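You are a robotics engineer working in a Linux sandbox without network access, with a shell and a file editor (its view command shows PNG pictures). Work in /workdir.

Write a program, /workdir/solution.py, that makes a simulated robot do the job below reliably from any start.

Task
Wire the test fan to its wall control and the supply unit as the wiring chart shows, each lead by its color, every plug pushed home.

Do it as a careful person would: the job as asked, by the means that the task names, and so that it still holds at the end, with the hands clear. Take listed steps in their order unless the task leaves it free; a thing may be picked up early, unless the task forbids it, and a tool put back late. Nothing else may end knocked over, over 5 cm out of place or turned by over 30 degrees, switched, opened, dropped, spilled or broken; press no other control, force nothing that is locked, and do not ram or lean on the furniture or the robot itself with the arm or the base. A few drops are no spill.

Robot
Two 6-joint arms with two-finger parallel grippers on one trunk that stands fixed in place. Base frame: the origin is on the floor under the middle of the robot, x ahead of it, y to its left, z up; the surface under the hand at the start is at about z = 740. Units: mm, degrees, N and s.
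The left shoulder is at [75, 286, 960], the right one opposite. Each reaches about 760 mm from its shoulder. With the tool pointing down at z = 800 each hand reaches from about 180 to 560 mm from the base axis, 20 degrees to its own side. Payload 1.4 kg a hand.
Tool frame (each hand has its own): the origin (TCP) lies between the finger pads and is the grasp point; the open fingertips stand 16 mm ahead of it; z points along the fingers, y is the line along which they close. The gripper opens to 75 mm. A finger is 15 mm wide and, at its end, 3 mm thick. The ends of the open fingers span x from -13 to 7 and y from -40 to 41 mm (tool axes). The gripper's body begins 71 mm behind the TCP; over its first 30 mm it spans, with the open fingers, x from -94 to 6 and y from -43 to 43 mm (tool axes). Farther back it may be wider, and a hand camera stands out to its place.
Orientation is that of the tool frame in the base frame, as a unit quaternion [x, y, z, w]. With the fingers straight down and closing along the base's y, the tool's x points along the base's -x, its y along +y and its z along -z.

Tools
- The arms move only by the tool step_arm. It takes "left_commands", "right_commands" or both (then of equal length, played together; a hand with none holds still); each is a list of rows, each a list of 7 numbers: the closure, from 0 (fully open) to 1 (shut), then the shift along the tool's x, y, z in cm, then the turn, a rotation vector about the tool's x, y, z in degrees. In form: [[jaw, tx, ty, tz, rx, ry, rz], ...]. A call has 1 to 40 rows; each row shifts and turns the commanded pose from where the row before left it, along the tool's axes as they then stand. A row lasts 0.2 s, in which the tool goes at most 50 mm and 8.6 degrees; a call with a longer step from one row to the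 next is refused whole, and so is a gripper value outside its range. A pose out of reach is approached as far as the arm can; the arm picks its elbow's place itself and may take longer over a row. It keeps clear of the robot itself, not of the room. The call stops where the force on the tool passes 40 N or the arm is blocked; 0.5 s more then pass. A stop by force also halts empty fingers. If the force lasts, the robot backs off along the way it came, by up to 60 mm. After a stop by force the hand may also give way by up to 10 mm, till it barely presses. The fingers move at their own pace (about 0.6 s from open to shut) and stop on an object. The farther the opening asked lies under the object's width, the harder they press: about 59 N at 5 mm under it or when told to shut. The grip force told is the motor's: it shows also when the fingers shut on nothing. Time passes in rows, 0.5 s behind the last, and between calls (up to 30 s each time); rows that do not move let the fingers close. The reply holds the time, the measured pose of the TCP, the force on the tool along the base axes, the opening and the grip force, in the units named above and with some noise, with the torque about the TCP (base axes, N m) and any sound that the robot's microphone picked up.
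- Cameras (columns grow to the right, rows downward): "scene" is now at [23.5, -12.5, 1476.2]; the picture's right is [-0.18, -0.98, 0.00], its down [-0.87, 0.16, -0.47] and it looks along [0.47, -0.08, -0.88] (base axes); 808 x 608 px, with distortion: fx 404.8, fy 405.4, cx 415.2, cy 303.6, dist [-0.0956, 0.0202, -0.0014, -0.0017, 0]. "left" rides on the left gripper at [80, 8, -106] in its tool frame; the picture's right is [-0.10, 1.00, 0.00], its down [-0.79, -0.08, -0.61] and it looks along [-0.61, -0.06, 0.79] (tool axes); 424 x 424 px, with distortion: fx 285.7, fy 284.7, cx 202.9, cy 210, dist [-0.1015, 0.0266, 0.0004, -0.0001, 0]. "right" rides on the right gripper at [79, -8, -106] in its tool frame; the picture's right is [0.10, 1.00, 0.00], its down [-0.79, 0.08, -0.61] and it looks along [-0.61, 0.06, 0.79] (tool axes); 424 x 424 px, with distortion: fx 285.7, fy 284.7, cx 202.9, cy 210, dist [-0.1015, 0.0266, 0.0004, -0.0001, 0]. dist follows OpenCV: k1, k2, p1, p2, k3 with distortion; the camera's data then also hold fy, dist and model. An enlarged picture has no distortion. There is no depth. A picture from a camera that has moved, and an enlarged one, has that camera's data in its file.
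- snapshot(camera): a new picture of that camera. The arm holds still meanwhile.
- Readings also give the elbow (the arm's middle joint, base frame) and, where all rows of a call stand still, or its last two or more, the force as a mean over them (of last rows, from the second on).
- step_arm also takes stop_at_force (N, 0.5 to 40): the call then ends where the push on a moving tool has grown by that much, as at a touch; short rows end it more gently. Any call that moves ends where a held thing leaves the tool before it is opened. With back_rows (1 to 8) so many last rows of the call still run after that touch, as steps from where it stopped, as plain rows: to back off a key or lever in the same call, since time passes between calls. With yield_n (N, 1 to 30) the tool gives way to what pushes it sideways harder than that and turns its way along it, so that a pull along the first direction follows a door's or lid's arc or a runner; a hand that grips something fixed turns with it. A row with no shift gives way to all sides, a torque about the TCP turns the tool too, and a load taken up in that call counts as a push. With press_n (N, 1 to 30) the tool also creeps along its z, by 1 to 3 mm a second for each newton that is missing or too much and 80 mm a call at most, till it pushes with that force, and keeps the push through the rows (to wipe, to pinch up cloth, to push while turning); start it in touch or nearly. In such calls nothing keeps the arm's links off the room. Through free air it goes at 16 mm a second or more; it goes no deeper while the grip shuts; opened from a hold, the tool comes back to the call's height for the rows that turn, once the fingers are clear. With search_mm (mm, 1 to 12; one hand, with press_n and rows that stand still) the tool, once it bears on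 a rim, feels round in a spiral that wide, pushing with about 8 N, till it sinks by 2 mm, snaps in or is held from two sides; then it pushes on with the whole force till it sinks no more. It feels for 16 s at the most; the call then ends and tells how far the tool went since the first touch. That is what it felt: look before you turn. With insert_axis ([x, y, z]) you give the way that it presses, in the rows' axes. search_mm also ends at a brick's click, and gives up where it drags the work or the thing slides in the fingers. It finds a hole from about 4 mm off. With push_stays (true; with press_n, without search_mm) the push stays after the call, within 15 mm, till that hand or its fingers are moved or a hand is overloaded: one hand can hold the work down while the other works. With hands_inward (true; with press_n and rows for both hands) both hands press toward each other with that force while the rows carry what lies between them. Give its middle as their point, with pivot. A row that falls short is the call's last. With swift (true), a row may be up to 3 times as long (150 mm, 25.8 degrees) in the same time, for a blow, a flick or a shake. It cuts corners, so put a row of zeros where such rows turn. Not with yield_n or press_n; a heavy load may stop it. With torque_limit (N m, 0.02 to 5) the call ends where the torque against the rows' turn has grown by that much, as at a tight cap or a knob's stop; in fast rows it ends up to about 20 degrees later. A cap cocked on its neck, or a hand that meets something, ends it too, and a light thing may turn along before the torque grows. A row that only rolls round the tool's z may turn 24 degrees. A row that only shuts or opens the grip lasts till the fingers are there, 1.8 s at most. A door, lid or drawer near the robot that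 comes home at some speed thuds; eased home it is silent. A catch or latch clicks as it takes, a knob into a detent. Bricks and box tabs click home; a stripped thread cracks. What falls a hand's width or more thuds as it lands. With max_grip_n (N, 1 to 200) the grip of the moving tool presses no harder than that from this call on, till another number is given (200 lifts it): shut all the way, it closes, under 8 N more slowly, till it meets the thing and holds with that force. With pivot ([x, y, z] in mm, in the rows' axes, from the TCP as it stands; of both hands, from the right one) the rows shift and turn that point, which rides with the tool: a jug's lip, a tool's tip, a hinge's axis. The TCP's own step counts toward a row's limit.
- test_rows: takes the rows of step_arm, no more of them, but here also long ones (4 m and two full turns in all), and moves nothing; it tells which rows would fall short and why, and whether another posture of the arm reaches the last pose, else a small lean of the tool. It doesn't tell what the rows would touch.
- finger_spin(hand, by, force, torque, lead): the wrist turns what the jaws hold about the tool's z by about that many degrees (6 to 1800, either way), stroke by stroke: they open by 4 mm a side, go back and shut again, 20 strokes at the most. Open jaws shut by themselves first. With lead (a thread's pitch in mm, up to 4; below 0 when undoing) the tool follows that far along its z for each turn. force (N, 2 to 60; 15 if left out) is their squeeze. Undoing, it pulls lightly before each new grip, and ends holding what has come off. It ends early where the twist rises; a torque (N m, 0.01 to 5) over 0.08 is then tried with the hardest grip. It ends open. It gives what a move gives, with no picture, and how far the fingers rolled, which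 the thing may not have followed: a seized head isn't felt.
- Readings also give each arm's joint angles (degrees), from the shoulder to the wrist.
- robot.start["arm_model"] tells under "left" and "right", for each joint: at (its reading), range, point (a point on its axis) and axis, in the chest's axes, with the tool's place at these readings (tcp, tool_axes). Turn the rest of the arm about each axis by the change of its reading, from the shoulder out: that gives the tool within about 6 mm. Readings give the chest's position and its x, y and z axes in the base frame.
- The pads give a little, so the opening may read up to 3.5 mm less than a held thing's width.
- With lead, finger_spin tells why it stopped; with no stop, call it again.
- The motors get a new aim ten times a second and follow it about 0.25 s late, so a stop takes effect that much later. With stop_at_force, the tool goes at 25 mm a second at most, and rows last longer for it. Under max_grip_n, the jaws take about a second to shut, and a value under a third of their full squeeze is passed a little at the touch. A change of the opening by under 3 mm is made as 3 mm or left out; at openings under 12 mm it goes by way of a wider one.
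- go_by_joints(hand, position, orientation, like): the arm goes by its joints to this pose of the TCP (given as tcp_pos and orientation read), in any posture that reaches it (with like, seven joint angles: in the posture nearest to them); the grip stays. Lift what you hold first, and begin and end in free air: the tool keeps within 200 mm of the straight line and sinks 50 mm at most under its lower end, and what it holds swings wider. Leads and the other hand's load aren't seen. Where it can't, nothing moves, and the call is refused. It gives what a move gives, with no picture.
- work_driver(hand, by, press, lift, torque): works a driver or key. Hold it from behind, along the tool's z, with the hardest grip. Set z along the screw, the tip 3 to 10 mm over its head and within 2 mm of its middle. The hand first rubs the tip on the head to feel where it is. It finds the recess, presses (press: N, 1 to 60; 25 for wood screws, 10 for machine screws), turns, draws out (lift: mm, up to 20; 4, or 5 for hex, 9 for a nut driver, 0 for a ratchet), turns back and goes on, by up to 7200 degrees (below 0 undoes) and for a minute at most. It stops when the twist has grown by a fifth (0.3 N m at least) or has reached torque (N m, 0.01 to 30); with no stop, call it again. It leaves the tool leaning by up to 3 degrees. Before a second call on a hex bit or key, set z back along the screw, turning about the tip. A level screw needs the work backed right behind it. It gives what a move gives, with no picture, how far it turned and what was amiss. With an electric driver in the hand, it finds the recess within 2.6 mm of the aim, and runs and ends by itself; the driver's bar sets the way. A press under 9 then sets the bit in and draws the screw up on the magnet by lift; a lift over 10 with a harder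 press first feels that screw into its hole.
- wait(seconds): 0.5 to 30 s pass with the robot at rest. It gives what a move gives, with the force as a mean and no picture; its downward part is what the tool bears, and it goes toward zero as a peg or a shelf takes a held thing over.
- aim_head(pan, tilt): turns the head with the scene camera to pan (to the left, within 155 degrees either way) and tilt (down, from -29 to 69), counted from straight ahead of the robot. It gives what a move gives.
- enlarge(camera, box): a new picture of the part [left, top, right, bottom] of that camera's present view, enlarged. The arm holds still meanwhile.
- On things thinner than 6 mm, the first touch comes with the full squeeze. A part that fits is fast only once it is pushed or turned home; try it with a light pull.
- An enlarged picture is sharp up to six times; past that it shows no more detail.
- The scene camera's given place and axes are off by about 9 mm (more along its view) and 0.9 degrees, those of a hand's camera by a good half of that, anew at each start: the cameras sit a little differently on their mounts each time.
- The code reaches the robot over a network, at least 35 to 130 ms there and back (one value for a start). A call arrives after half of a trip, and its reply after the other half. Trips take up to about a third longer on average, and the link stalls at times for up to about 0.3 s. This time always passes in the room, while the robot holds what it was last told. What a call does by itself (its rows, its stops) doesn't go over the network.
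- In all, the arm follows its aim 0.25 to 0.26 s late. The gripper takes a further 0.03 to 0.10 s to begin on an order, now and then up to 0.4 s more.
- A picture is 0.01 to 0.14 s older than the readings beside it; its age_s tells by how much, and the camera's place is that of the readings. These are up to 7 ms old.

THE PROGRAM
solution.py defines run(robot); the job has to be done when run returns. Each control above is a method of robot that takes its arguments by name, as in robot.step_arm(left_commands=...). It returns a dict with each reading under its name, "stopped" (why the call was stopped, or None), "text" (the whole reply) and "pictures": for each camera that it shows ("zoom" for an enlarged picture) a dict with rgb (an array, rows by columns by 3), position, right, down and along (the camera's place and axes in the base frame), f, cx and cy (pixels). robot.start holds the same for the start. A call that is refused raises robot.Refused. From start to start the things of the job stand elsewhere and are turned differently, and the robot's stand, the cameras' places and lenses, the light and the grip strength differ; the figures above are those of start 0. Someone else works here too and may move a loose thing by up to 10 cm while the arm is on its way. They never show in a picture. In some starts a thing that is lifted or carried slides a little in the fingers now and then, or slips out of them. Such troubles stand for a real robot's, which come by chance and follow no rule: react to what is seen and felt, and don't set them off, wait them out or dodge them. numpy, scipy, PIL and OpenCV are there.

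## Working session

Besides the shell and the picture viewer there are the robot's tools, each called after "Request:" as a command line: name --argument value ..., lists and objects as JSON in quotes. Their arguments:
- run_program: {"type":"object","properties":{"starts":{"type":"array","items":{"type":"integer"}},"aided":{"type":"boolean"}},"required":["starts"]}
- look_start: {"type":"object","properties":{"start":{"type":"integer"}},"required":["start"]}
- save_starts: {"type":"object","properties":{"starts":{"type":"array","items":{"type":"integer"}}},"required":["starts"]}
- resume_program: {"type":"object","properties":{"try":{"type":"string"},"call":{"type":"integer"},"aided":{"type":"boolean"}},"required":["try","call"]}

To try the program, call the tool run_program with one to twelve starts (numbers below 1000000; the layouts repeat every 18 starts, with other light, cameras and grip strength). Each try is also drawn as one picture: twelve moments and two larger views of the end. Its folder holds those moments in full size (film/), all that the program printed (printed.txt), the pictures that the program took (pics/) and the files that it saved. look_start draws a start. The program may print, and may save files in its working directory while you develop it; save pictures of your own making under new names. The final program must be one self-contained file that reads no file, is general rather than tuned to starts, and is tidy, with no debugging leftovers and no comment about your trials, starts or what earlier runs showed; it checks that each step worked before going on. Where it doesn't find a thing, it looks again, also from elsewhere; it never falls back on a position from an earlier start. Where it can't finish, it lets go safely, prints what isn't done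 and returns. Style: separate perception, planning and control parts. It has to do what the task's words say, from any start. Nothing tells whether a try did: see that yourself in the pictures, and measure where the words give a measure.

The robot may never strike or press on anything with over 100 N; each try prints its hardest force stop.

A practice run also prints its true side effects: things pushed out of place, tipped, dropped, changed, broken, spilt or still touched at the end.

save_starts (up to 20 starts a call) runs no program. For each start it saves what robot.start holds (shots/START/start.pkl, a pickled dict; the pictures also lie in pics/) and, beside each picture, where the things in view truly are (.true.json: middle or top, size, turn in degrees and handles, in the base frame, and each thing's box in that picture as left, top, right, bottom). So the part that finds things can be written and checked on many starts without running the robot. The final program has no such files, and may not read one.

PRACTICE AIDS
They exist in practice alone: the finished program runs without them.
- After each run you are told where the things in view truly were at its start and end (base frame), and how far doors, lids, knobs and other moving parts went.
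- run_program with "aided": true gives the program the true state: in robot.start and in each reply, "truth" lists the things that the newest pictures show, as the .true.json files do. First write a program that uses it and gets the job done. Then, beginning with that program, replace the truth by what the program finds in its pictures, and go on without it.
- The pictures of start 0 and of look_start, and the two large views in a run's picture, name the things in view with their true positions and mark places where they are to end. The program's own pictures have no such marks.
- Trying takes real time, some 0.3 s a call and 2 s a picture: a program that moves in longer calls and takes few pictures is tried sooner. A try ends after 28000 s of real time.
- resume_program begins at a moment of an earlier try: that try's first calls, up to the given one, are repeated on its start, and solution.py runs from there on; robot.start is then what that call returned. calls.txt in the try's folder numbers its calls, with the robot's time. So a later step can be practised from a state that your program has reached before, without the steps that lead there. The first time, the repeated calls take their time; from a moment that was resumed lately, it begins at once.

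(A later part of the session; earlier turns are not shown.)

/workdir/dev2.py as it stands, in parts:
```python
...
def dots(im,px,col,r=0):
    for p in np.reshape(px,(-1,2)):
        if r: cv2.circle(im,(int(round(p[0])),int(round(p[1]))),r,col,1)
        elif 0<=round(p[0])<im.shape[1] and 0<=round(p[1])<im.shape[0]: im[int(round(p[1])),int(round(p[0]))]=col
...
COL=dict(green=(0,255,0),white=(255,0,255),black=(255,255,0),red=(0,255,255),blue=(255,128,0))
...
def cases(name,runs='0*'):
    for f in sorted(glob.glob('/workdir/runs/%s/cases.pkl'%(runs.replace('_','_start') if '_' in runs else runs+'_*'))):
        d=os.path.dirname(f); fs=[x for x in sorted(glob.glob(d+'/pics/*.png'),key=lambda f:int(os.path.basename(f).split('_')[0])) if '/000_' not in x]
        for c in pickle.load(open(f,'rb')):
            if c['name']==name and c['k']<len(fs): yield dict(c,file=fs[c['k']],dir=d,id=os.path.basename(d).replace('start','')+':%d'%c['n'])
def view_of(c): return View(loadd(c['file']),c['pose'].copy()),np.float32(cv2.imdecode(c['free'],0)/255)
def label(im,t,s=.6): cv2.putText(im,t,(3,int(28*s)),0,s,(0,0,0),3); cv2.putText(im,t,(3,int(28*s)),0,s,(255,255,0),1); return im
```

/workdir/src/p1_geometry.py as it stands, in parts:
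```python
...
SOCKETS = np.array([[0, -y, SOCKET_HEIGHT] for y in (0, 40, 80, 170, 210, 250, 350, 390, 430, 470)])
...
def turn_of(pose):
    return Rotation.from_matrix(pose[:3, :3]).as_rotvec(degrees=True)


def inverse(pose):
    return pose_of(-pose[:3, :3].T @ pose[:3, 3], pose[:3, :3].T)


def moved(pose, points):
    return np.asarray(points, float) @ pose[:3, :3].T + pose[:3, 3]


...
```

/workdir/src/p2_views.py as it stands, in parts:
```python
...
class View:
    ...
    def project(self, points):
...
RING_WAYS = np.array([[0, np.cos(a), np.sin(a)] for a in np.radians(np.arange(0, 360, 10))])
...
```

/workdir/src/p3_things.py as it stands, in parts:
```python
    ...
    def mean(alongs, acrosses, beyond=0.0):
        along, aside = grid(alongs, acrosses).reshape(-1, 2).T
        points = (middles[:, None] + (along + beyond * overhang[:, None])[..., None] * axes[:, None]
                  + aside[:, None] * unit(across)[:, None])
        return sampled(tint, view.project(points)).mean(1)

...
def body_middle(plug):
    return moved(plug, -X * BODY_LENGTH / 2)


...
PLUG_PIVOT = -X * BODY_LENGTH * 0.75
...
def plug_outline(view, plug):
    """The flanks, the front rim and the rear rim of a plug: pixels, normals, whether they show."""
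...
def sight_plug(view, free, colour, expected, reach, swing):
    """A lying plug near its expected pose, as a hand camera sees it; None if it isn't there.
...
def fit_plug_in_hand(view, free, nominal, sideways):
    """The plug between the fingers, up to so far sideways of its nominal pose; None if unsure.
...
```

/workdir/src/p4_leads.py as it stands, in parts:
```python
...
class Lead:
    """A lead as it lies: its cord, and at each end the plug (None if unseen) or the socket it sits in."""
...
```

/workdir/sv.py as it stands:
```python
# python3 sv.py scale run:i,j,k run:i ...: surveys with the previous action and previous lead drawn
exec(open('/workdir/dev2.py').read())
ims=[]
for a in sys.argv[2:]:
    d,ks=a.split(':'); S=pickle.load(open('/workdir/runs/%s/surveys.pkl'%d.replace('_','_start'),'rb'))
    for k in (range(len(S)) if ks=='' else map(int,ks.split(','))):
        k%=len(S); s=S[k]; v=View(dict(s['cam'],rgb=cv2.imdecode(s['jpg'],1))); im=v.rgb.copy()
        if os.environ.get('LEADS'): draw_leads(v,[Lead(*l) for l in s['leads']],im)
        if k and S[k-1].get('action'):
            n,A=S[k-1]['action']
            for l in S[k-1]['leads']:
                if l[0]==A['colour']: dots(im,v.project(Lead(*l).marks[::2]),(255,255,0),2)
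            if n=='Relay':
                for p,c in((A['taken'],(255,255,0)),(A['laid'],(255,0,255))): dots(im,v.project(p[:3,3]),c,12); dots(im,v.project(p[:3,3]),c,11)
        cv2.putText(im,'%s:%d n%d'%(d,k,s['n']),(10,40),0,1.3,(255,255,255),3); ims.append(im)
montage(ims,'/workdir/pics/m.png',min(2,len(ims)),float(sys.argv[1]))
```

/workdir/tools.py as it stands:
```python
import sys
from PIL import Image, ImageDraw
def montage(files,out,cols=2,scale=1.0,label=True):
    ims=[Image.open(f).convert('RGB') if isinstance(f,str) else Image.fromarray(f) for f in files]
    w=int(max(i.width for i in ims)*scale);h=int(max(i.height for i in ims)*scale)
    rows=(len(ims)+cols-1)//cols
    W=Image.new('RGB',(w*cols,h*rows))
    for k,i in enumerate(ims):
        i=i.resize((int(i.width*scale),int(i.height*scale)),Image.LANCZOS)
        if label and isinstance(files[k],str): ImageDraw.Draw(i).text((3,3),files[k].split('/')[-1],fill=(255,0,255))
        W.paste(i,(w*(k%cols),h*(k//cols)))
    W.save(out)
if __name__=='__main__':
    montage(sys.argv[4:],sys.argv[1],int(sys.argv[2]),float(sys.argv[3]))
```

```bash
cd /workdir && cat > /tmp/a.py <<'E'
exec(open('/workdir/dev2.py').read())
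C=list(cases('sight_plug','015')); F=[c for c in C if c['result'] is None]; print(len(C),len(F))
ims=[]; last=None
_sp,_fp=search_plug,fit_plug; T={}
def search_plug(*a): T['s']=_sp(*a); return T['s']
def fit_plug(*a,**k): T['f']=_fp(*a,**k); return T['f']
for c in F:
    key=(c['dir'],c['args'][0],tuple((c['args'][1][:2,3]/25).round()))
    if key==last: continue
    last=key; v,free=view_of(c); sight_plug(v,free,*c['args']); im=v.rgb.copy()
    for p,col in((T['s'][1],(255,0,0)),(T['f'][0],(0,255,0))): px,_,sh=plug_outline(v,p); dots(im,px[sh],col,1)
    ims.append(label(im,'%s %s r%d s%.2f f%.2f'%(c['id'][4:],c['args'][0],c['args'][2],T['s'][0],T['f'][1].support),.7))
montage(ims,'/workdir/pics/m.png',5,.7)
E
python3 /tmp/a.py
```

```text
189 23
```

View /workdir/pics/m.png

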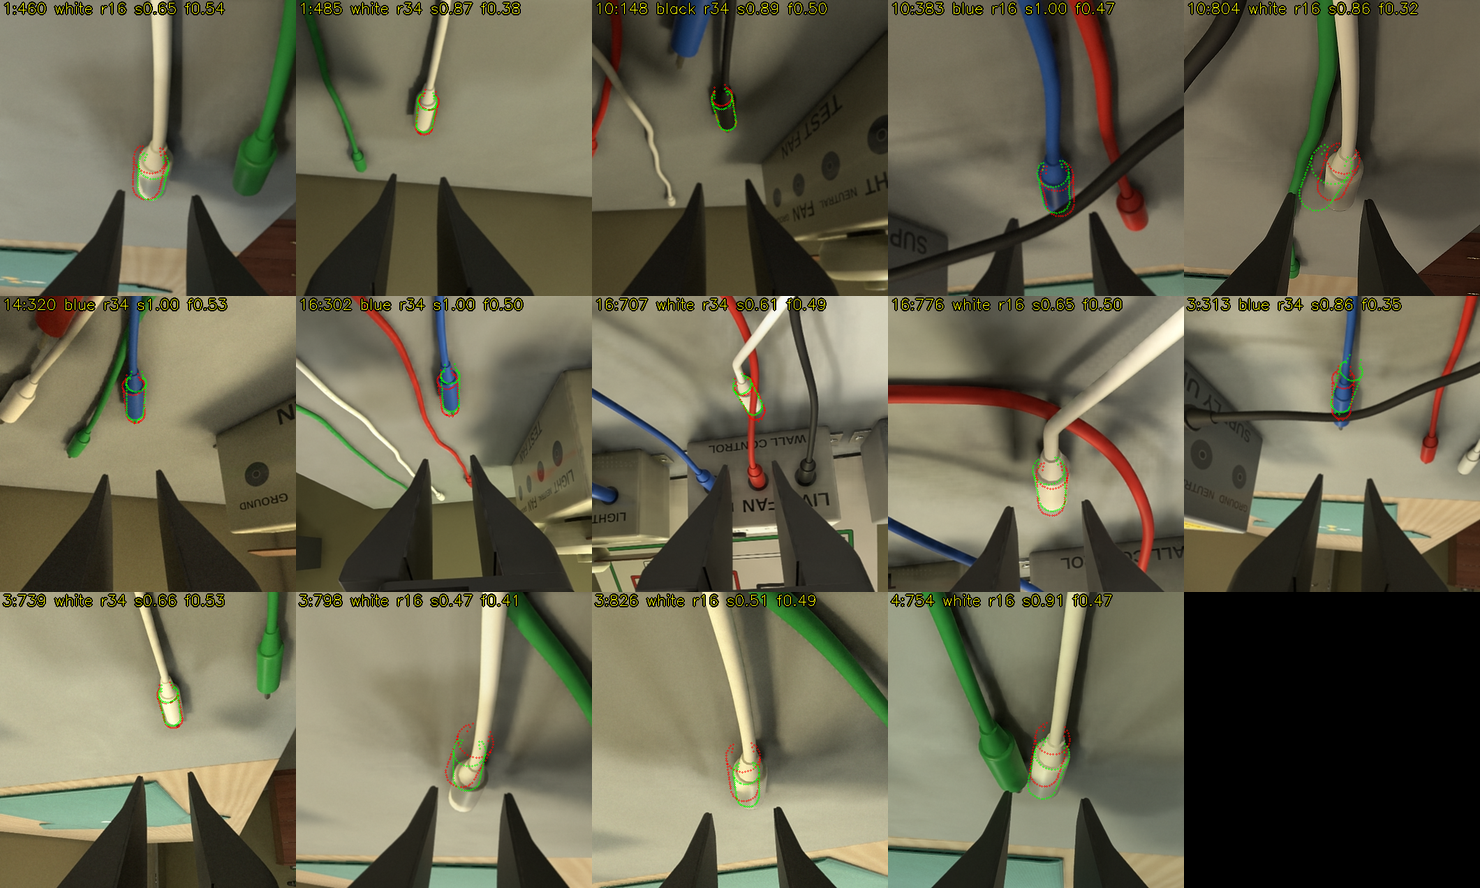

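```bash
cd /workdir && cat > /tmp/a.py <<'E'
exec(open('/workdir/dev2.py').read())
C=list(cases('fit_plug_in_hand','015')); F=[c for c in C if c['result'] is None]; print(len(C),len(F))
ims=[]; _fp=fit_plug; T={}
def fit_plug(*a,**k): T['f']=_fp(*a,**k); return T['f']
odd=[c for c in C if c['result'] is not None and c['args'][1]<1 and (abs(turn_of(inverse(c['args'][0])@c['result'])[1])>5 or abs((inverse(c['args'][0])@c['result'])[0,3])>6)]
print(len(odd))
for c in F[2:]+odd[::2][:11]:
    v,free=view_of(c); fit_plug_in_hand(v,free,*c['args']); im=v.rgb.copy(); r=inverse(c['args'][0])@T['f'][0]
    px,_,sh=plug_outline(v,T['f'][0]); dots(im,px[sh],(0,255,0),1)
    ims.append(label(im,'%s w%d f%.2f x%.0f p%.0f'%(c['id'][4:],c['args'][1],T['f'][1].support,r[0,3],turn_of(r)[1]),.7))
montage(ims,'/workdir/pics/m.png',5,.7)
E
python3 /tmp/a.py
```

```text
301 10
6
```

View /workdir/pics/m.png

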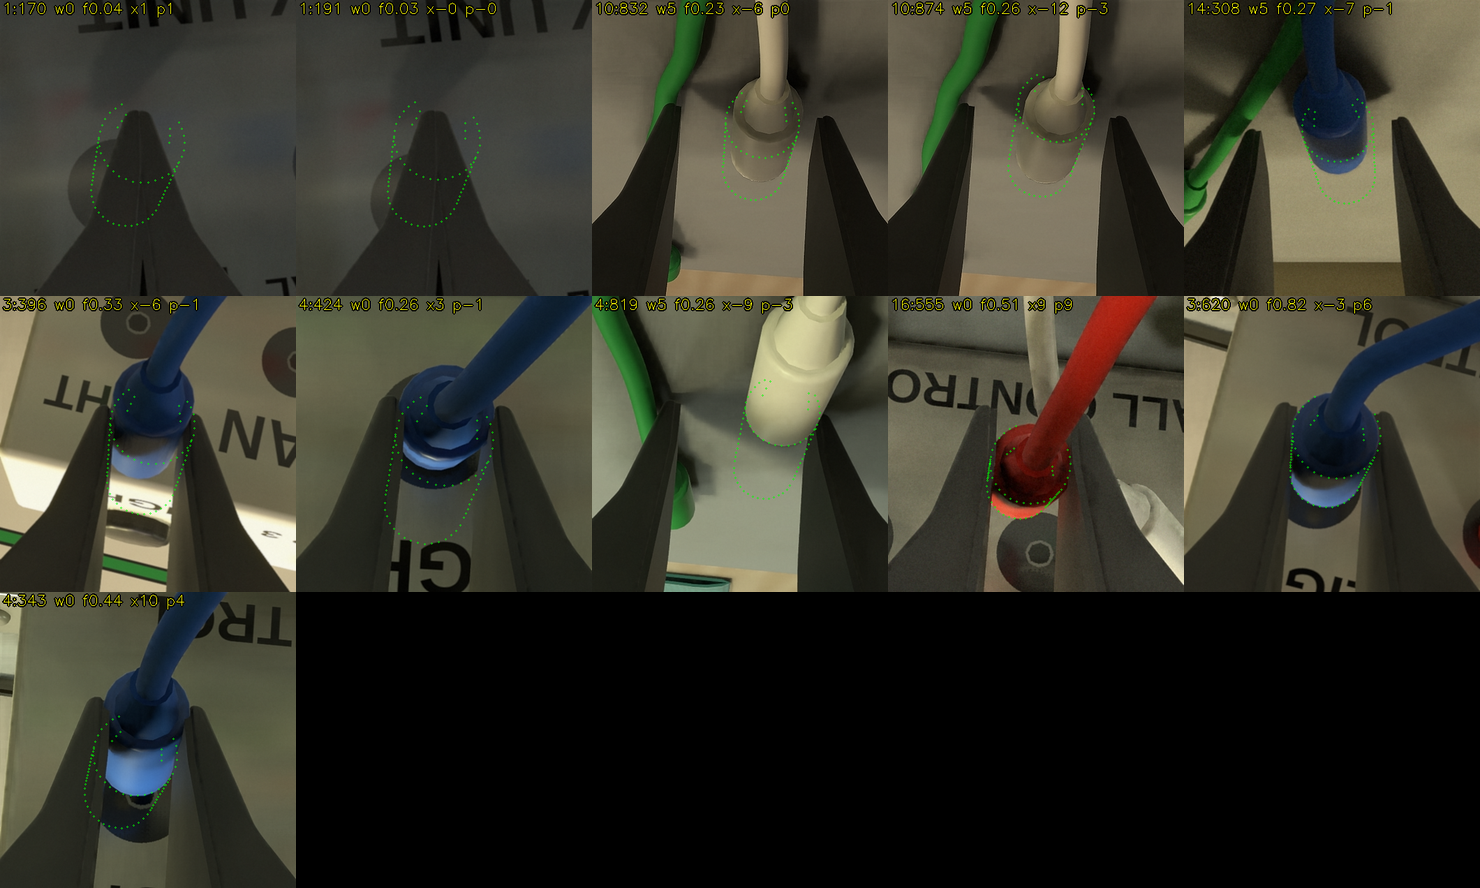

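```bash
cd /workdir && cat > /tmp/a.py <<'E'
exec(open('/workdir/dev2.py').read())
np.set_printoptions(precision=1)
def q(a): return np.percentile(a,[0,3,16,50,84,97,100],axis=0).T
C=[c for c in cases('sight_plug','015') if c['result'] is not None]
for r in(34,16):
    A=[np.r_[moved(inverse(c['args'][1]),body_middle(c['result']))+X*15,turn_of(inverse(c['args'][1])@c['result'])[1:]] for c in C if c['args'][2]==r]; print('look',r,len(A)); print(q(A))
H=[c for c in cases('fit_plug_in_hand','015') if c['result'] is not None]
ids={(c['dir'],c['k']) for c in C}
for nm,sel in(('open first',[c for c in H if c['args'][1]>1 and (c['dir'],c['k']-1) in ids]),('closed',[c for c in H if c['args'][1]<1])):
    A=[np.r_[moved(inverse(c['args'][0])@c['result'],PLUG_PIVOT)-PLUG_PIVOT,turn_of(inverse(c['args'][0])@c['result'])[1:]] for c in sel]; print(nm,len(A)); print(q(A))
E
python3 /tmp/a.py; grep -h 'learn 4 ' runs/015*/printed.txt | sed 's/.*learn 4 \[//; s/\].*//' | python3 -c "
import sys,numpy as np; a=np.loadtxt(sys.stdin); print(np.percentile(a,[0,3,16,50,84,97,100],axis=0).T.round(1))"; sed -n '/^== 30 /,/^== 120/p' runs/015_start1/printed.txt | cut -c1-150 | tail -52
```

```text
look 34 88
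[[  1.1   4.5   6.4   9.8  14.   20.8  27.2]
 [ -5.1  -4.1  -2.5  -0.5   1.4   3.2   7.6]
 [-15.2 -12.6  -8.1  -4.6  -1.8   0.    1.1]
 [ -4.   -2.5  -1.6  -0.4   1.3   2.3   4.2]
 [ -5.   -2.9  -0.5   0.8   2.8   5.    6.1]]
look 16 78
[[-20.7 -14.2  -7.1  -2.8   1.6   4.8  23. ]
 [ -3.1  -2.4  -1.    0.5   1.9   2.6   4.3]
 [ -8.8  -0.8   1.3   3.5   5.9  11.   12.6]
 [ -2.4  -2.2  -1.2   0.5   1.7   3.1   4.9]
 [ -7.3  -3.4  -0.5   0.    0.4   1.5   2.2]]
open first 76
[[-11.4 -11.3  -8.5  -5.1  -2.9   0.    6.4]
 [ -2.8  -1.4  -0.8   0.3   1.2   2.4   4.5]
 [ -0.6  -0.5  -0.5  -0.4  -0.3  -0.2  -0.1]
 [ -3.4   0.4   1.    1.8   2.8   6.    6.8]
 [ -1.   -0.8  -0.3   0.2   0.6   0.9   2.1]]
closed 128
[[-10.9  -6.   -3.6  -2.    0.3   4.8  11. ]
 [ -0.7  -0.1   0.    0.2   0.4   0.5   0.6]
 [ -0.4  -0.3  -0.3  -0.3  -0.2  -0.2  -0.2]
 [ -4.5   0.1   0.7   1.7   2.9   4.6   9. ]
 [ -1.   -0.8  -0.4  -0.    0.4   0.9   1. ]]
[[ -7.1  -4.8  -2.6   0.    3.7   6.7  19.3]
 [-11.4  -6.8  -4.5  -0.7   3.8   6.7   7.3]
 [ -7.1  -6.2  -3.7  -1.9   0.1   1.3   2.2]]
== 30 t51 PlugIn right black ->2 roll 0 from [-245. -208.] 123
   33 sight (array([-14.5,   8.4,  -2.3]), array([-2., -1., -1.]))
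   35 sight (array([ 2.2, -1.8,  4.5]), array([-3., -2.,  1.]))
   40 touch z 1.6 lag -7.3
   41 in hand [ 6.3  0.5 -1.4] [-0.   2.8  0.3]
   49 touch z 1.5 lag -7.2
   50 in hand [-1.4  3.5 -1.1] [-0.   1.9  0.9]
   width 11.0
   51 learn 4 [ 19.3 -11.4  -1.2] [0. 0. 0.]
   54 learn 0.5 [-2.6  4.3  1.5] [0.8 0.  0.3]
   55 in hand [ 0.9  0.3 -0.6] [-0.   0.9  0.2]
   57 in hand [-0.7  0.4 -2. ] [0.  4.5 0.3]
    58 d -20.3 [ 3.5 -0.9] rear [2.5 5.2] lag 2
    60 d -15.8 [ 0.9 -0.4] rear [0.1 5. ] lag 1
    62 d -13.3 [-0.3 -0.5] rear [-1.   4.6] lag 2
    64 d -9.1 [-0.1 -0.3] rear [-0.6  4.1] lag 2
    66 d -5.4 [0.6 0.4] rear [0.3 4. ] lag 1
    68 d -3.5 [1.  0.2] rear [0.8 3.5] lag 2
    70 d -1.3 [-0.5 -0.1] rear [-0.6  2.8] lag 1
    72 d 0.7 [-0.5 -0.2] rear [-0.5  2.3] lag 2
    74 d 2.9 [ 0.3 -0.2] rear [0.3 2. ] lag 2
    76 d 5.2 [ 0.5 -0.3] rear [0.7 1.5] lag 1
    78 d 7.4 [ 0.4 -0.5] rear [0.7 0.9] lag 1
    80 d 9.5 [-0.1  0.3] rear [0.2 1.3] lag 2
    82 d 11.4 [0.6 0.2] rear [1.  0.9] lag 2
    84 d 13.4 [0.1 0.9] rear [0.7 1.2] lag 2
    86 d 15.1 [ 0. -1.] rear [ 0.6 -0.8] lag 2
     F [9. 0. 0.] 
    88 d 10.2 [-1.9  3.6] rear [-1.1  2.3] lag 44
     F [12.   0.5 -1. ] 
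    90 d 10.2 [-1.9  3.6] rear [-1.4  2.3] lag 61
     F [15.   1.1 -2. ] 
    92 d 10.3 [-1.9  3.6] rear [-1.4  2.3] lag 73
     F [18.   1.7 -3.1] 
    94 d 10.3 [-1.9  3.6] rear [-1.4  2.4] lag 83
     F [20.   2.4 -4.2] 
    96 d 10.3 [-1.9  3.6] rear [-1.6  2.4] lag 88
     F [22.   3.1 -5. ] 
    98 d 10.4 [-1.9  3.5] rear [-1.5  2.4] lag 94
     F [24.   3.8 -5. ] 
    100 d 10.4 [-1.9  3.5] rear [-1.6  2.3] lag 103
     F [26.   4.5 -5. ] 
    102 d 10.3 [-2.   3.5] rear [-1.6  2.3] lag 111
     F [28.  5. -5.] 
    104 d 10.4 [-1.9  3.4] rear [-1.6  2.4] lag 118
At socket 3: the right arm didn't get there: stopped in row 2 (right hand): the force on the tool passed its limit at 40 N (the readings are from afte
    108 d 9.6 [-16.7  -2.4] rear [-16.   -1.9] lag 0
   LEFT 2 NOT snapped 9.6
-- 119 survey black:387Sp blue:339pp red:403p? white:519pp green:599pp {2: 4.4}
== 120 t122 PushHome right black ->2 roll 10 gap 4.4
```

```bash
cd /workdir && cat > pv.py <<'E'
# python3 pv.py cols scale 015_1:55,57 ...: pictures by call number, with recorded fits drawn
exec(open('/workdir/dev2.py').read())
ims=[]
for a in sys.argv[3:]:
    r,ns=a.split(':'); C={c['n']:c for nm in('sight_plug','sight_leads','fit_plug_in_hand','find_sockets','track_sockets') for c in cases(nm,r)}
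    for n in map(int,ns.split(',')):
        c=C[min(C,key=lambda k:abs(k-n))]; v,free=view_of(c); im=np.uint8(np.clip(v.rgb*(120/v.rgb.mean()),0,255)); res=c['result']
        if c['name'] in('sight_plug','fit_plug_in_hand'):
            if res is not None: px,_,sh=plug_outline(v,res); dots(im,px[sh],(0,255,0),1)
        elif c['name']=='sight_leads':
            w=np.zeros(3) if res is None else res
            for l in c['args'][0]: dots(im,v.project(Lead(*l).marks+w),COL[l[0]],2)
            dots(im,v.project(c['args'][2]+w),(255,255,255),12)
        else:
            if res is not None: v.pose=res@v.pose
            dots(im,v.project(SOCKETS[:,None]+9*RING_WAYS[::3]),(255,0,0) if res is None else (0,255,0),1)
        ims.append(label(im,c['id'][4:]+(' None' if res is None else ''),.8))
montage(ims,'/workdir/pics/m.png',int(sys.argv[1]),float(sys.argv[2]))
E
python3 - <<'E'
exec(open('/workdir/dev2.py').read())
for nm in('find_sockets','track_sockets','sight_leads'):
    C=list(cases(nm,'015')); print(nm,len(C),[c['id'][4:] for c in C if c['result'] is None])
E
python3 pv.py 5 .7 015_1:33,55,57,86,108 015_0:627,670,842 015_7:808 015_4:445
```

```text
find_sockets 128 ['0:629', '0:671', '0:711', '0:841', '0:891', '0:932', '0:1005', '0:1046', '0:1088', '7:810']
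track_sockets 1086 []
sight_leads 88 ['1:472', '1:497', '1:510', '1:594', '10:846', '10:888', '10:903']
```

View /workdir/pics/m.png

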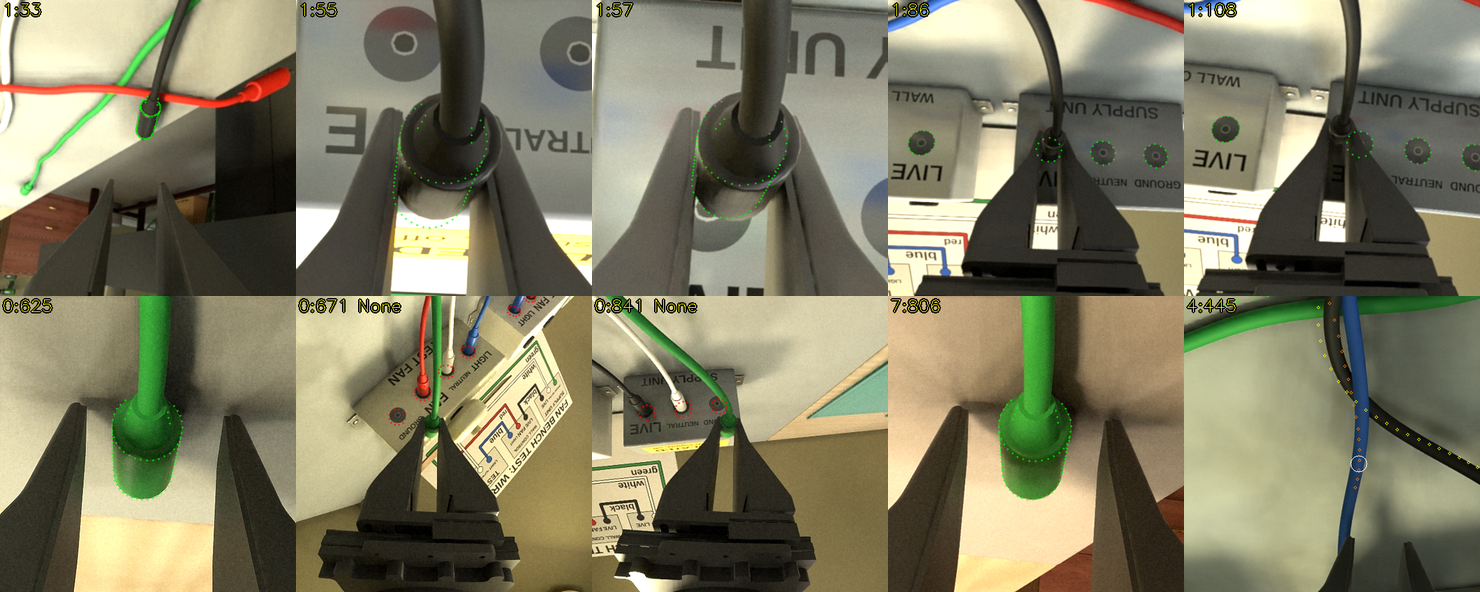

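```bash
cd /workdir && for s in 4 16; do grep -B3 'fingers missed' runs/015_start$s/printed.txt | grep 'touch\|width' | tr '\n' ' '; echo; done; grep -h width runs/015*/printed.txt | sort | uniq -c | awk '{printf "%s:%s ",$3,$1}'; echo; grep -h '^==.*Relay' runs/015_start7/printed.txt runs/015_start1/printed.txt;  grep -h '^==.*Relay.*blue' runs/015_start4/printed.txt runs/015_start16/printed.txt; LEADS=1 python3 sv.py .5 015_1:0,6,7,10 015_7:1,2,3,4,5 015_14:-1 015_4:6 015_16:2
```

```text
   451 touch z 11.5 lag -13.4    width 0.0    474 touch z -0.3 lag -8.1    width 0.8    497 touch z -0.2 lag -7.5    width 0.8    521 touch z -0.5 lag -7.9    width 0.8    610 touch z -0.5 lag -7.4    width 0.9    871 touch z -0.1 lag -7.3    width 0.9 
   210 touch z 18.7 lag -14.4    width 0.0    233 touch z 2.1 lag -7.3    width 0.0    255 touch z 19.9 lag -14.7    width 0.0 
0.0:8 0.8:3 0.9:2 1.7:1 1.8:4 10.1:6 10.2:4 10.3:10 10.4:15 10.5:18 10.6:2 10.7:3 10.8:10 10.9:6 11.0:18 2.0:3 2.1:3 2.3:2 2.4:2 2.5:1 
== 95 t104 Relay right black at [-141. -341.] op 17 lean [0. 0.] by [56.  0.] yaw 50
== 127 t140 Relay right black at [-137. -395.] op 24 lean [0. 0.] by [-75.  80.] yaw 0
== 159 t173 Relay left black at [-226. -334.] op 24 lean [0. 0.] by [11. 58.] yaw -100
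== 191 t211 Relay right black at [-210. -322.] op 17 lean [0. 0.] by [27.  4.] yaw -50
== 225 t247 Relay left black at [-209. -293.] op 24 lean [-15.   0.] by [-12.  43.] yaw -50
== 270 t287 Relay left blue at [-132.  -18.] op 24 lean [0. 0.] by [12. 80.] yaw -50
== 469 t472 Relay right red at [  61. -551.] op 17 lean [-30.  -6.] by [-107.   84.] yaw -75
== 494 t504 Relay right red at [  61. -552.] op 17 lean [-30.   0.] by [-125.  160.] yaw -0
== 507 t521 Relay right red at [  61. -554.] op 17 lean [-30.   0.] by [-128.  164.] yaw -100
== 591 t601 Relay right red at [  61. -552.] op 17 lean [-30.   0.] by [-125.  160.] yaw -0
== 604 t618 Relay right red at [-281. -200.] op 17 lean [0. 6.] by [  71. -159.] yaw -50
== 205 t193 Relay right blue at [ -35. -276.] op 17 lean [ 0. -6.] by [-122.  -77.] yaw 50
== 440 t380 Relay right blue at [ -74. -233.] op 17 lean [-15.   0.] by [-25. -40.] yaw -0
== 462 t404 Relay right blue at [ -74. -237.] op 17 lean [-15.   0.] by [  1. -38.] yaw -25
== 485 t429 Relay right blue at [ -74. -233.] op 17 lean [-15.   0.] by [-25. -40.] yaw -0
== 508 t454 Relay right blue at [ -74. -233.] op 17 lean [-15.   0.] by [  1. -38.] yaw -25
== 598 t532 Relay right blue at [ -74. -231.] op 17 lean [-30.   0.] by [  1. -38.] yaw -25
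== 859 t811 Relay right blue at [ -64. -233.] op 17 lean [0. 0.] by [-25. -40.] yaw -0
== 199 t194 Relay left blue at [ -46. -185.] op 17 lean [-30.   6.] by [-47.  41.] yaw -25
== 221 t219 Relay left blue at [ -27. -234.] op 17 lean [-29.  12.] by [-48.   0.] yaw -25
== 244 t244 Relay left blue at [ -43. -185.] op 17 lean [-30.   6.] by [-47.  41.] yaw -25
== 266 t270 Relay left blue at [ -26. -232.] op 17 lean [-29.  12.] by [-48.   1.] yaw -25
```

View /workdir/pics/m.png

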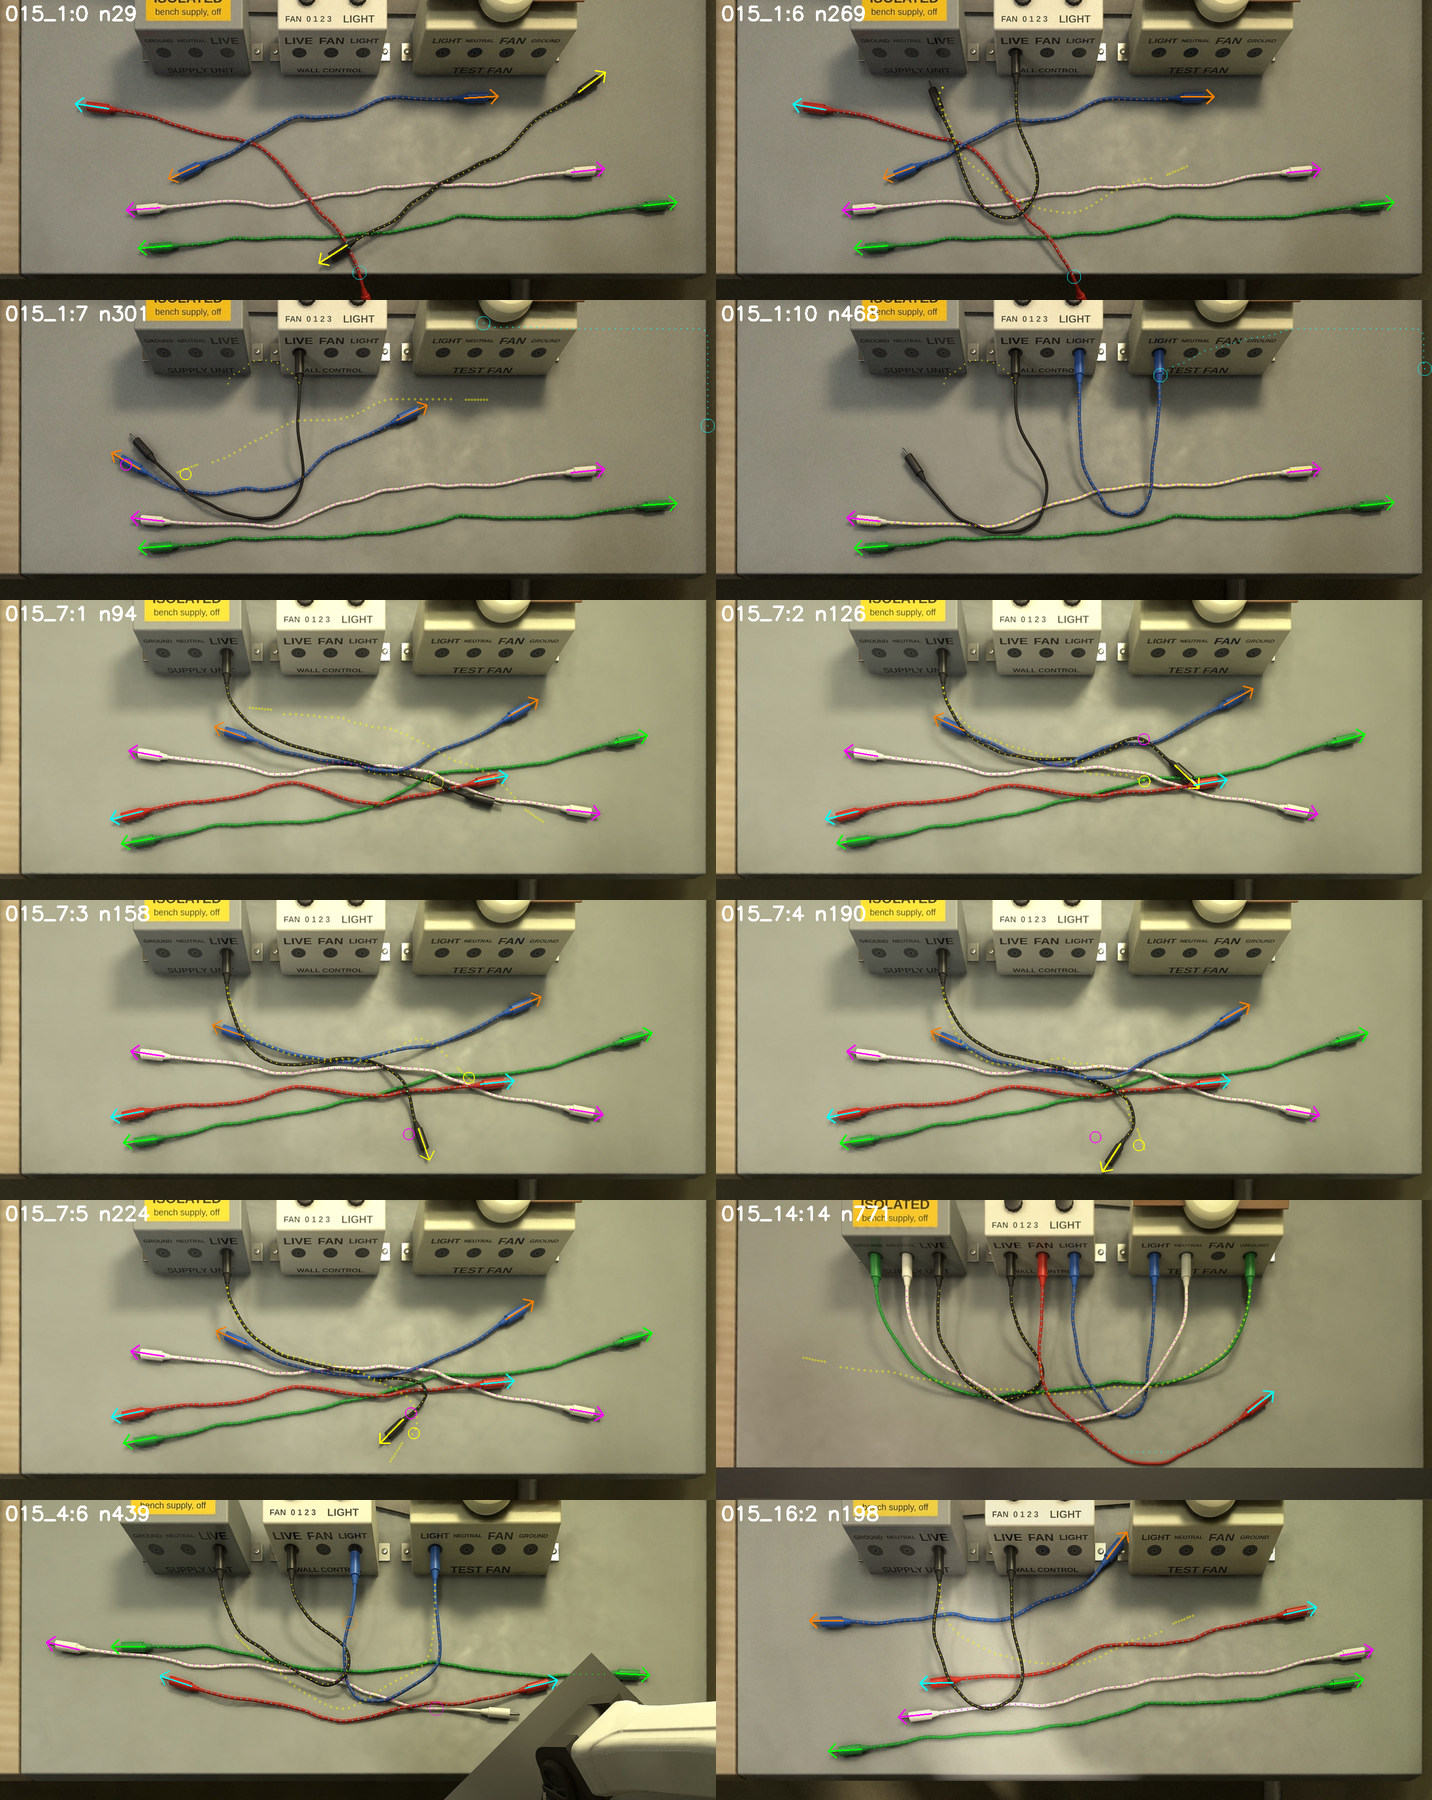

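```bash
cd /workdir
c() { sed -n "/^== $2 /,/LEFT/p" runs/015_start$1/printed.txt | grep -v 'sight\|touch' | cut -c1-90 | tr -s ' ' | tr '\n' ';'; echo; echo; }; c 3 945; c 7 611; c 0 86; python3 pv.py 5 .7 015_3:968,970,1003 015_7:633,636,670,704 015_4:341,343,380
```

```text
== 945 t875 PlugIn right green ->0 roll 50 from [-224. 27.] 83; 957 in hand [-9.7 -1. -1.5] [-0. 2.6 0.4]; 968 in hand [-4.1 2.2 -1.2] [-0. 1.7 0.6]; 977 in hand [-4.4 1.4 -1.2] [0. 1.9 0.7]; width 10.4; 978 learn 4 [-1.2 -0.4 -5.5] [0. 0. 0.]; 981 learn 0.5 [-1.2 0.9 4.9] [ 0.2 -0.2 0.3]; 982 in hand [-3. 0.2 -1.1] [-0. 2.3 0.1]; 984 in hand [-2.5 0.2 -1.1] [0. 2. 0.1]; 985 d -17.1 [3.1 2.5] rear [2.4 5.9] lag 4; 987 d -13.3 [0.5 0.1] rear [0. 2.6] lag 3; 989 d -9.7 [-0.1 0. ] rear [-0.4 1.8] lag 3; 991 d -7.0 [-0.4 -0.5] rear [-0.7 0.7] lag 4; 993 d -4.6 [ 0.7 -0.4] rear [0.4 0.3] lag 4; 995 d -2.3 [ 0.4 -0.4] rear [ 0.2 -0.1] lag 4; 997 d -0.5 [1.2 0.4] rear [1.1 0.2] lag 4; 999 d -0.2 [ 0.4 -0. ] rear [ 0.4 -0.1] lag 6; 1001 d -0.0 [ 0.3 -0.7] rear [ 0.3 -0.7] lag 8; F [ 4.5 -0.2 0.6] ; 1003 d 3.8 [0.1 3.1] rear [0.2 1.5] lag 33; F [9. 0. 0.] ; 1005 d 8.2 [-1.8 5.1] rear [-1.6 2.3] lag 66; F [12. 0.7 -1. ] ; 1007 d 12.2 [-2.4 7. ] rear [-1.8 3.6] lag 82; F [15. 1.6 -2.9] ; 1009 d 13.6 [-2.3 7.9] rear [-1.6 4.2] lag 96;At socket 1: the right arm didn't get there: stopped in row 2 (right hand): the force on t; 1013 d 6.7 [0.4 1. ] rear [0.7 0.2] lag -0; LEFT 0 NOT snapped 6.7;

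== 611 t561 PlugIn right white ->7 roll -40 from [-187. -558.] -100; 623 in hand [ 0.1 -1.3 -0.5] [-0. 0.4 0.2]; width 10.8; 624 learn 4 [ 5.8 2. -0.2] [0. 0. 0.]; 627 learn 0.5 [-0.2 -0.9 0.5] [ 0.1 0.2 -0.2]; 628 in hand [ 5.7 0.1 -1.9] [0. 4.5 0.4]; 630 in hand [ 5.7 0.1 -1.9] [-0. 4.3 0.4]; 631 d -14.9 [1. 1.8] rear [1.1 4.4] lag 2; 633 d -11.6 [-0.5 0.1] rear [-0.5 2.2] lag 1; 635 d -7.8 [0. 0.2] rear [0.1 1.7] lag 1; 637 d -6.2 [ 0.1 -0.4] rear [0.1 0.8] lag 2; 639 d -3.3 [0.3 1.2] rear [0.3 1.9] lag 1; 641 d -1.2 [-0.3 -0.4] rear [-0.3 -0. ] lag 1; 643 d 1.3 [-0. 0.9] rear [-0. 0.8] lag 1; 645 d 2.7 [ 0. -1.1] rear [-0. -1.3] lag 1; 647 d 5.4 [0.1 0.4] rear [ 0.1 -0.3] lag 1; 649 d 7.1 [-0.4 -0.8] rear [-0.5 -1.7] lag 1; 651 d 9.4 [0.3 0.2] rear [ 0.3 -1.1] lag 1; 653 d 10.7 [ 0.3 -0.5] rear [ 0.2 -2. ] lag 2; 655 d 11.5 [ 0.3 -0.4] rear [ 0.1 -2. ] lag 3; 657 d 11.9 [ 0.4 -0.2] rear [-0. -2.] lag 5; 659 d 12.2 [ 0.5 -0.3] rear [-0.3 -1.9] lag 7; F [9. 0. 0.] ; 661 d 8.2 [0.2 0.5] rear [ 0. -0.6] lag 36; F [12. 0. 0.] ; 663 d 8.1 [0.3 0.6] rear [-0.1 -0.2] lag 52; F [15. 0. 0.] ; 665 d 8.6 [0.3 0.6] rear [-0.2 -0.2] lag 62; F [18. 0. 0.] ; 667 d 9.1 [0.2 0.7] rear [-0.2 -0.3] lag 72; F [20. 0. 0.] ; 669 d 9.1 [0.3 0.8] rear [-0.3 -0.2] lag 79; F [22. 0. 0.] ; 671 d 9.6 [0.3 0.9] rear [-0.3 -0.2] lag 86; F [24. 0. 0.] ; 673 d 9.9 [0.3 1. ] rear [-0.2 -0.2] lag 91; F [26. 0. 0.] ; 675 d 10.3 [0.3 1.2] rear [-0.2 0. ] lag 98; F [28. 0. 0.] ; 677 d 10.5 [0.3 1.1] rear [-0.3 -0.1] lag 104;At socket 8: the right arm didn't get there: stopped in row 2 (right hand): the force on t; 681 d 9.3 [0.4 1.2] rear [-0.8 0.6] lag 0; LEFT 7 NOT snapped 9.3;

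== 86 t94 PlugIn right black ->3 roll -30 from [-104. -418.] -76; 96 in hand [ 1.3 -1.5 -3. ] [-0. 6.8 -0.3]; width 10.5; 97 learn 4 [3.6 7. 0.7] [0. 0. 0.]; 100 learn 0.5 [-0.2 -2.3 -1.3] [-0.1 -0.8 -0.1]; 101 in hand [-6. 0. -1.] [-0. 1.8 -0.1]; 103 in hand [-5.1 0.1 -1.1] [-0. 1.9 -0.6]; 104 d -15.9 [0.8 0.7] rear [0.6 4.5] lag 2; 106 d -11.9 [-0.6 0.7] rear [-0.7 3.4] lag 2; 108 d -8.2 [-1.4 0.4] rear [-1.4 2.3] lag 2; 110 d -4.9 [0.1 0.4] rear [0.2 1.5] lag 2; 112 d -2.6 [ 0.5 -0.4] rear [0.6 0.1] lag 1; 114 d -0.2 [ 0.3 -0. ] rear [ 0.6 -0.2] lag 1; 116 d 1.8 [0.4 0.5] rear [ 0.7 -0.1] lag 1; 118 d 3.1 [ 0.6 -0.5] rear [ 0.9 -1.4] lag 3; 120 d 3.4 [ 0.6 -0.1] rear [ 0.6 -0.9] lag 4; 122 d 4.2 [0.1 0.3] rear [ 0. -0.7] lag 6; F [9. 0. 0.] ; 124 d 9.4 [-0.1 1.5] rear [ 0.5 -0.9] lag 35; F [12. -0.1 0.2] ; 126 d 10.2 [-0.1 1.6] rear [ 0.1 -0.6] lag 53; F [15. -0.1 0.2] ; 128 d 10.5 [-0.2 1.7] rear [ 0. -0.6] lag 65; F [18. -0.1 0.2] ; 130 d 11.0 [-0.2 1.8] rear [ 0.1 -0.6] lag 76; F [20. -0.1 0.2] ; 132 d 11.3 [-0.3 1.8] rear [-0.1 -0.6] lag 83; F [22. -0.1 0.2] ; 134 d 11.6 [-0.2 2. ] rear [-0. -0.5] lag 90; F [24. -0.1 0.2] ; 136 d 11.9 [-0.3 2.1] rear [-0.1 -0.5] lag 97; F [26. -0.1 0.2] ; 138 d 12.4 [-0.3 2.3] rear [-0.2 -0.5] lag 103; F [28. -0.1 0.2] SNAP; LEFT 3 snapped;
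```

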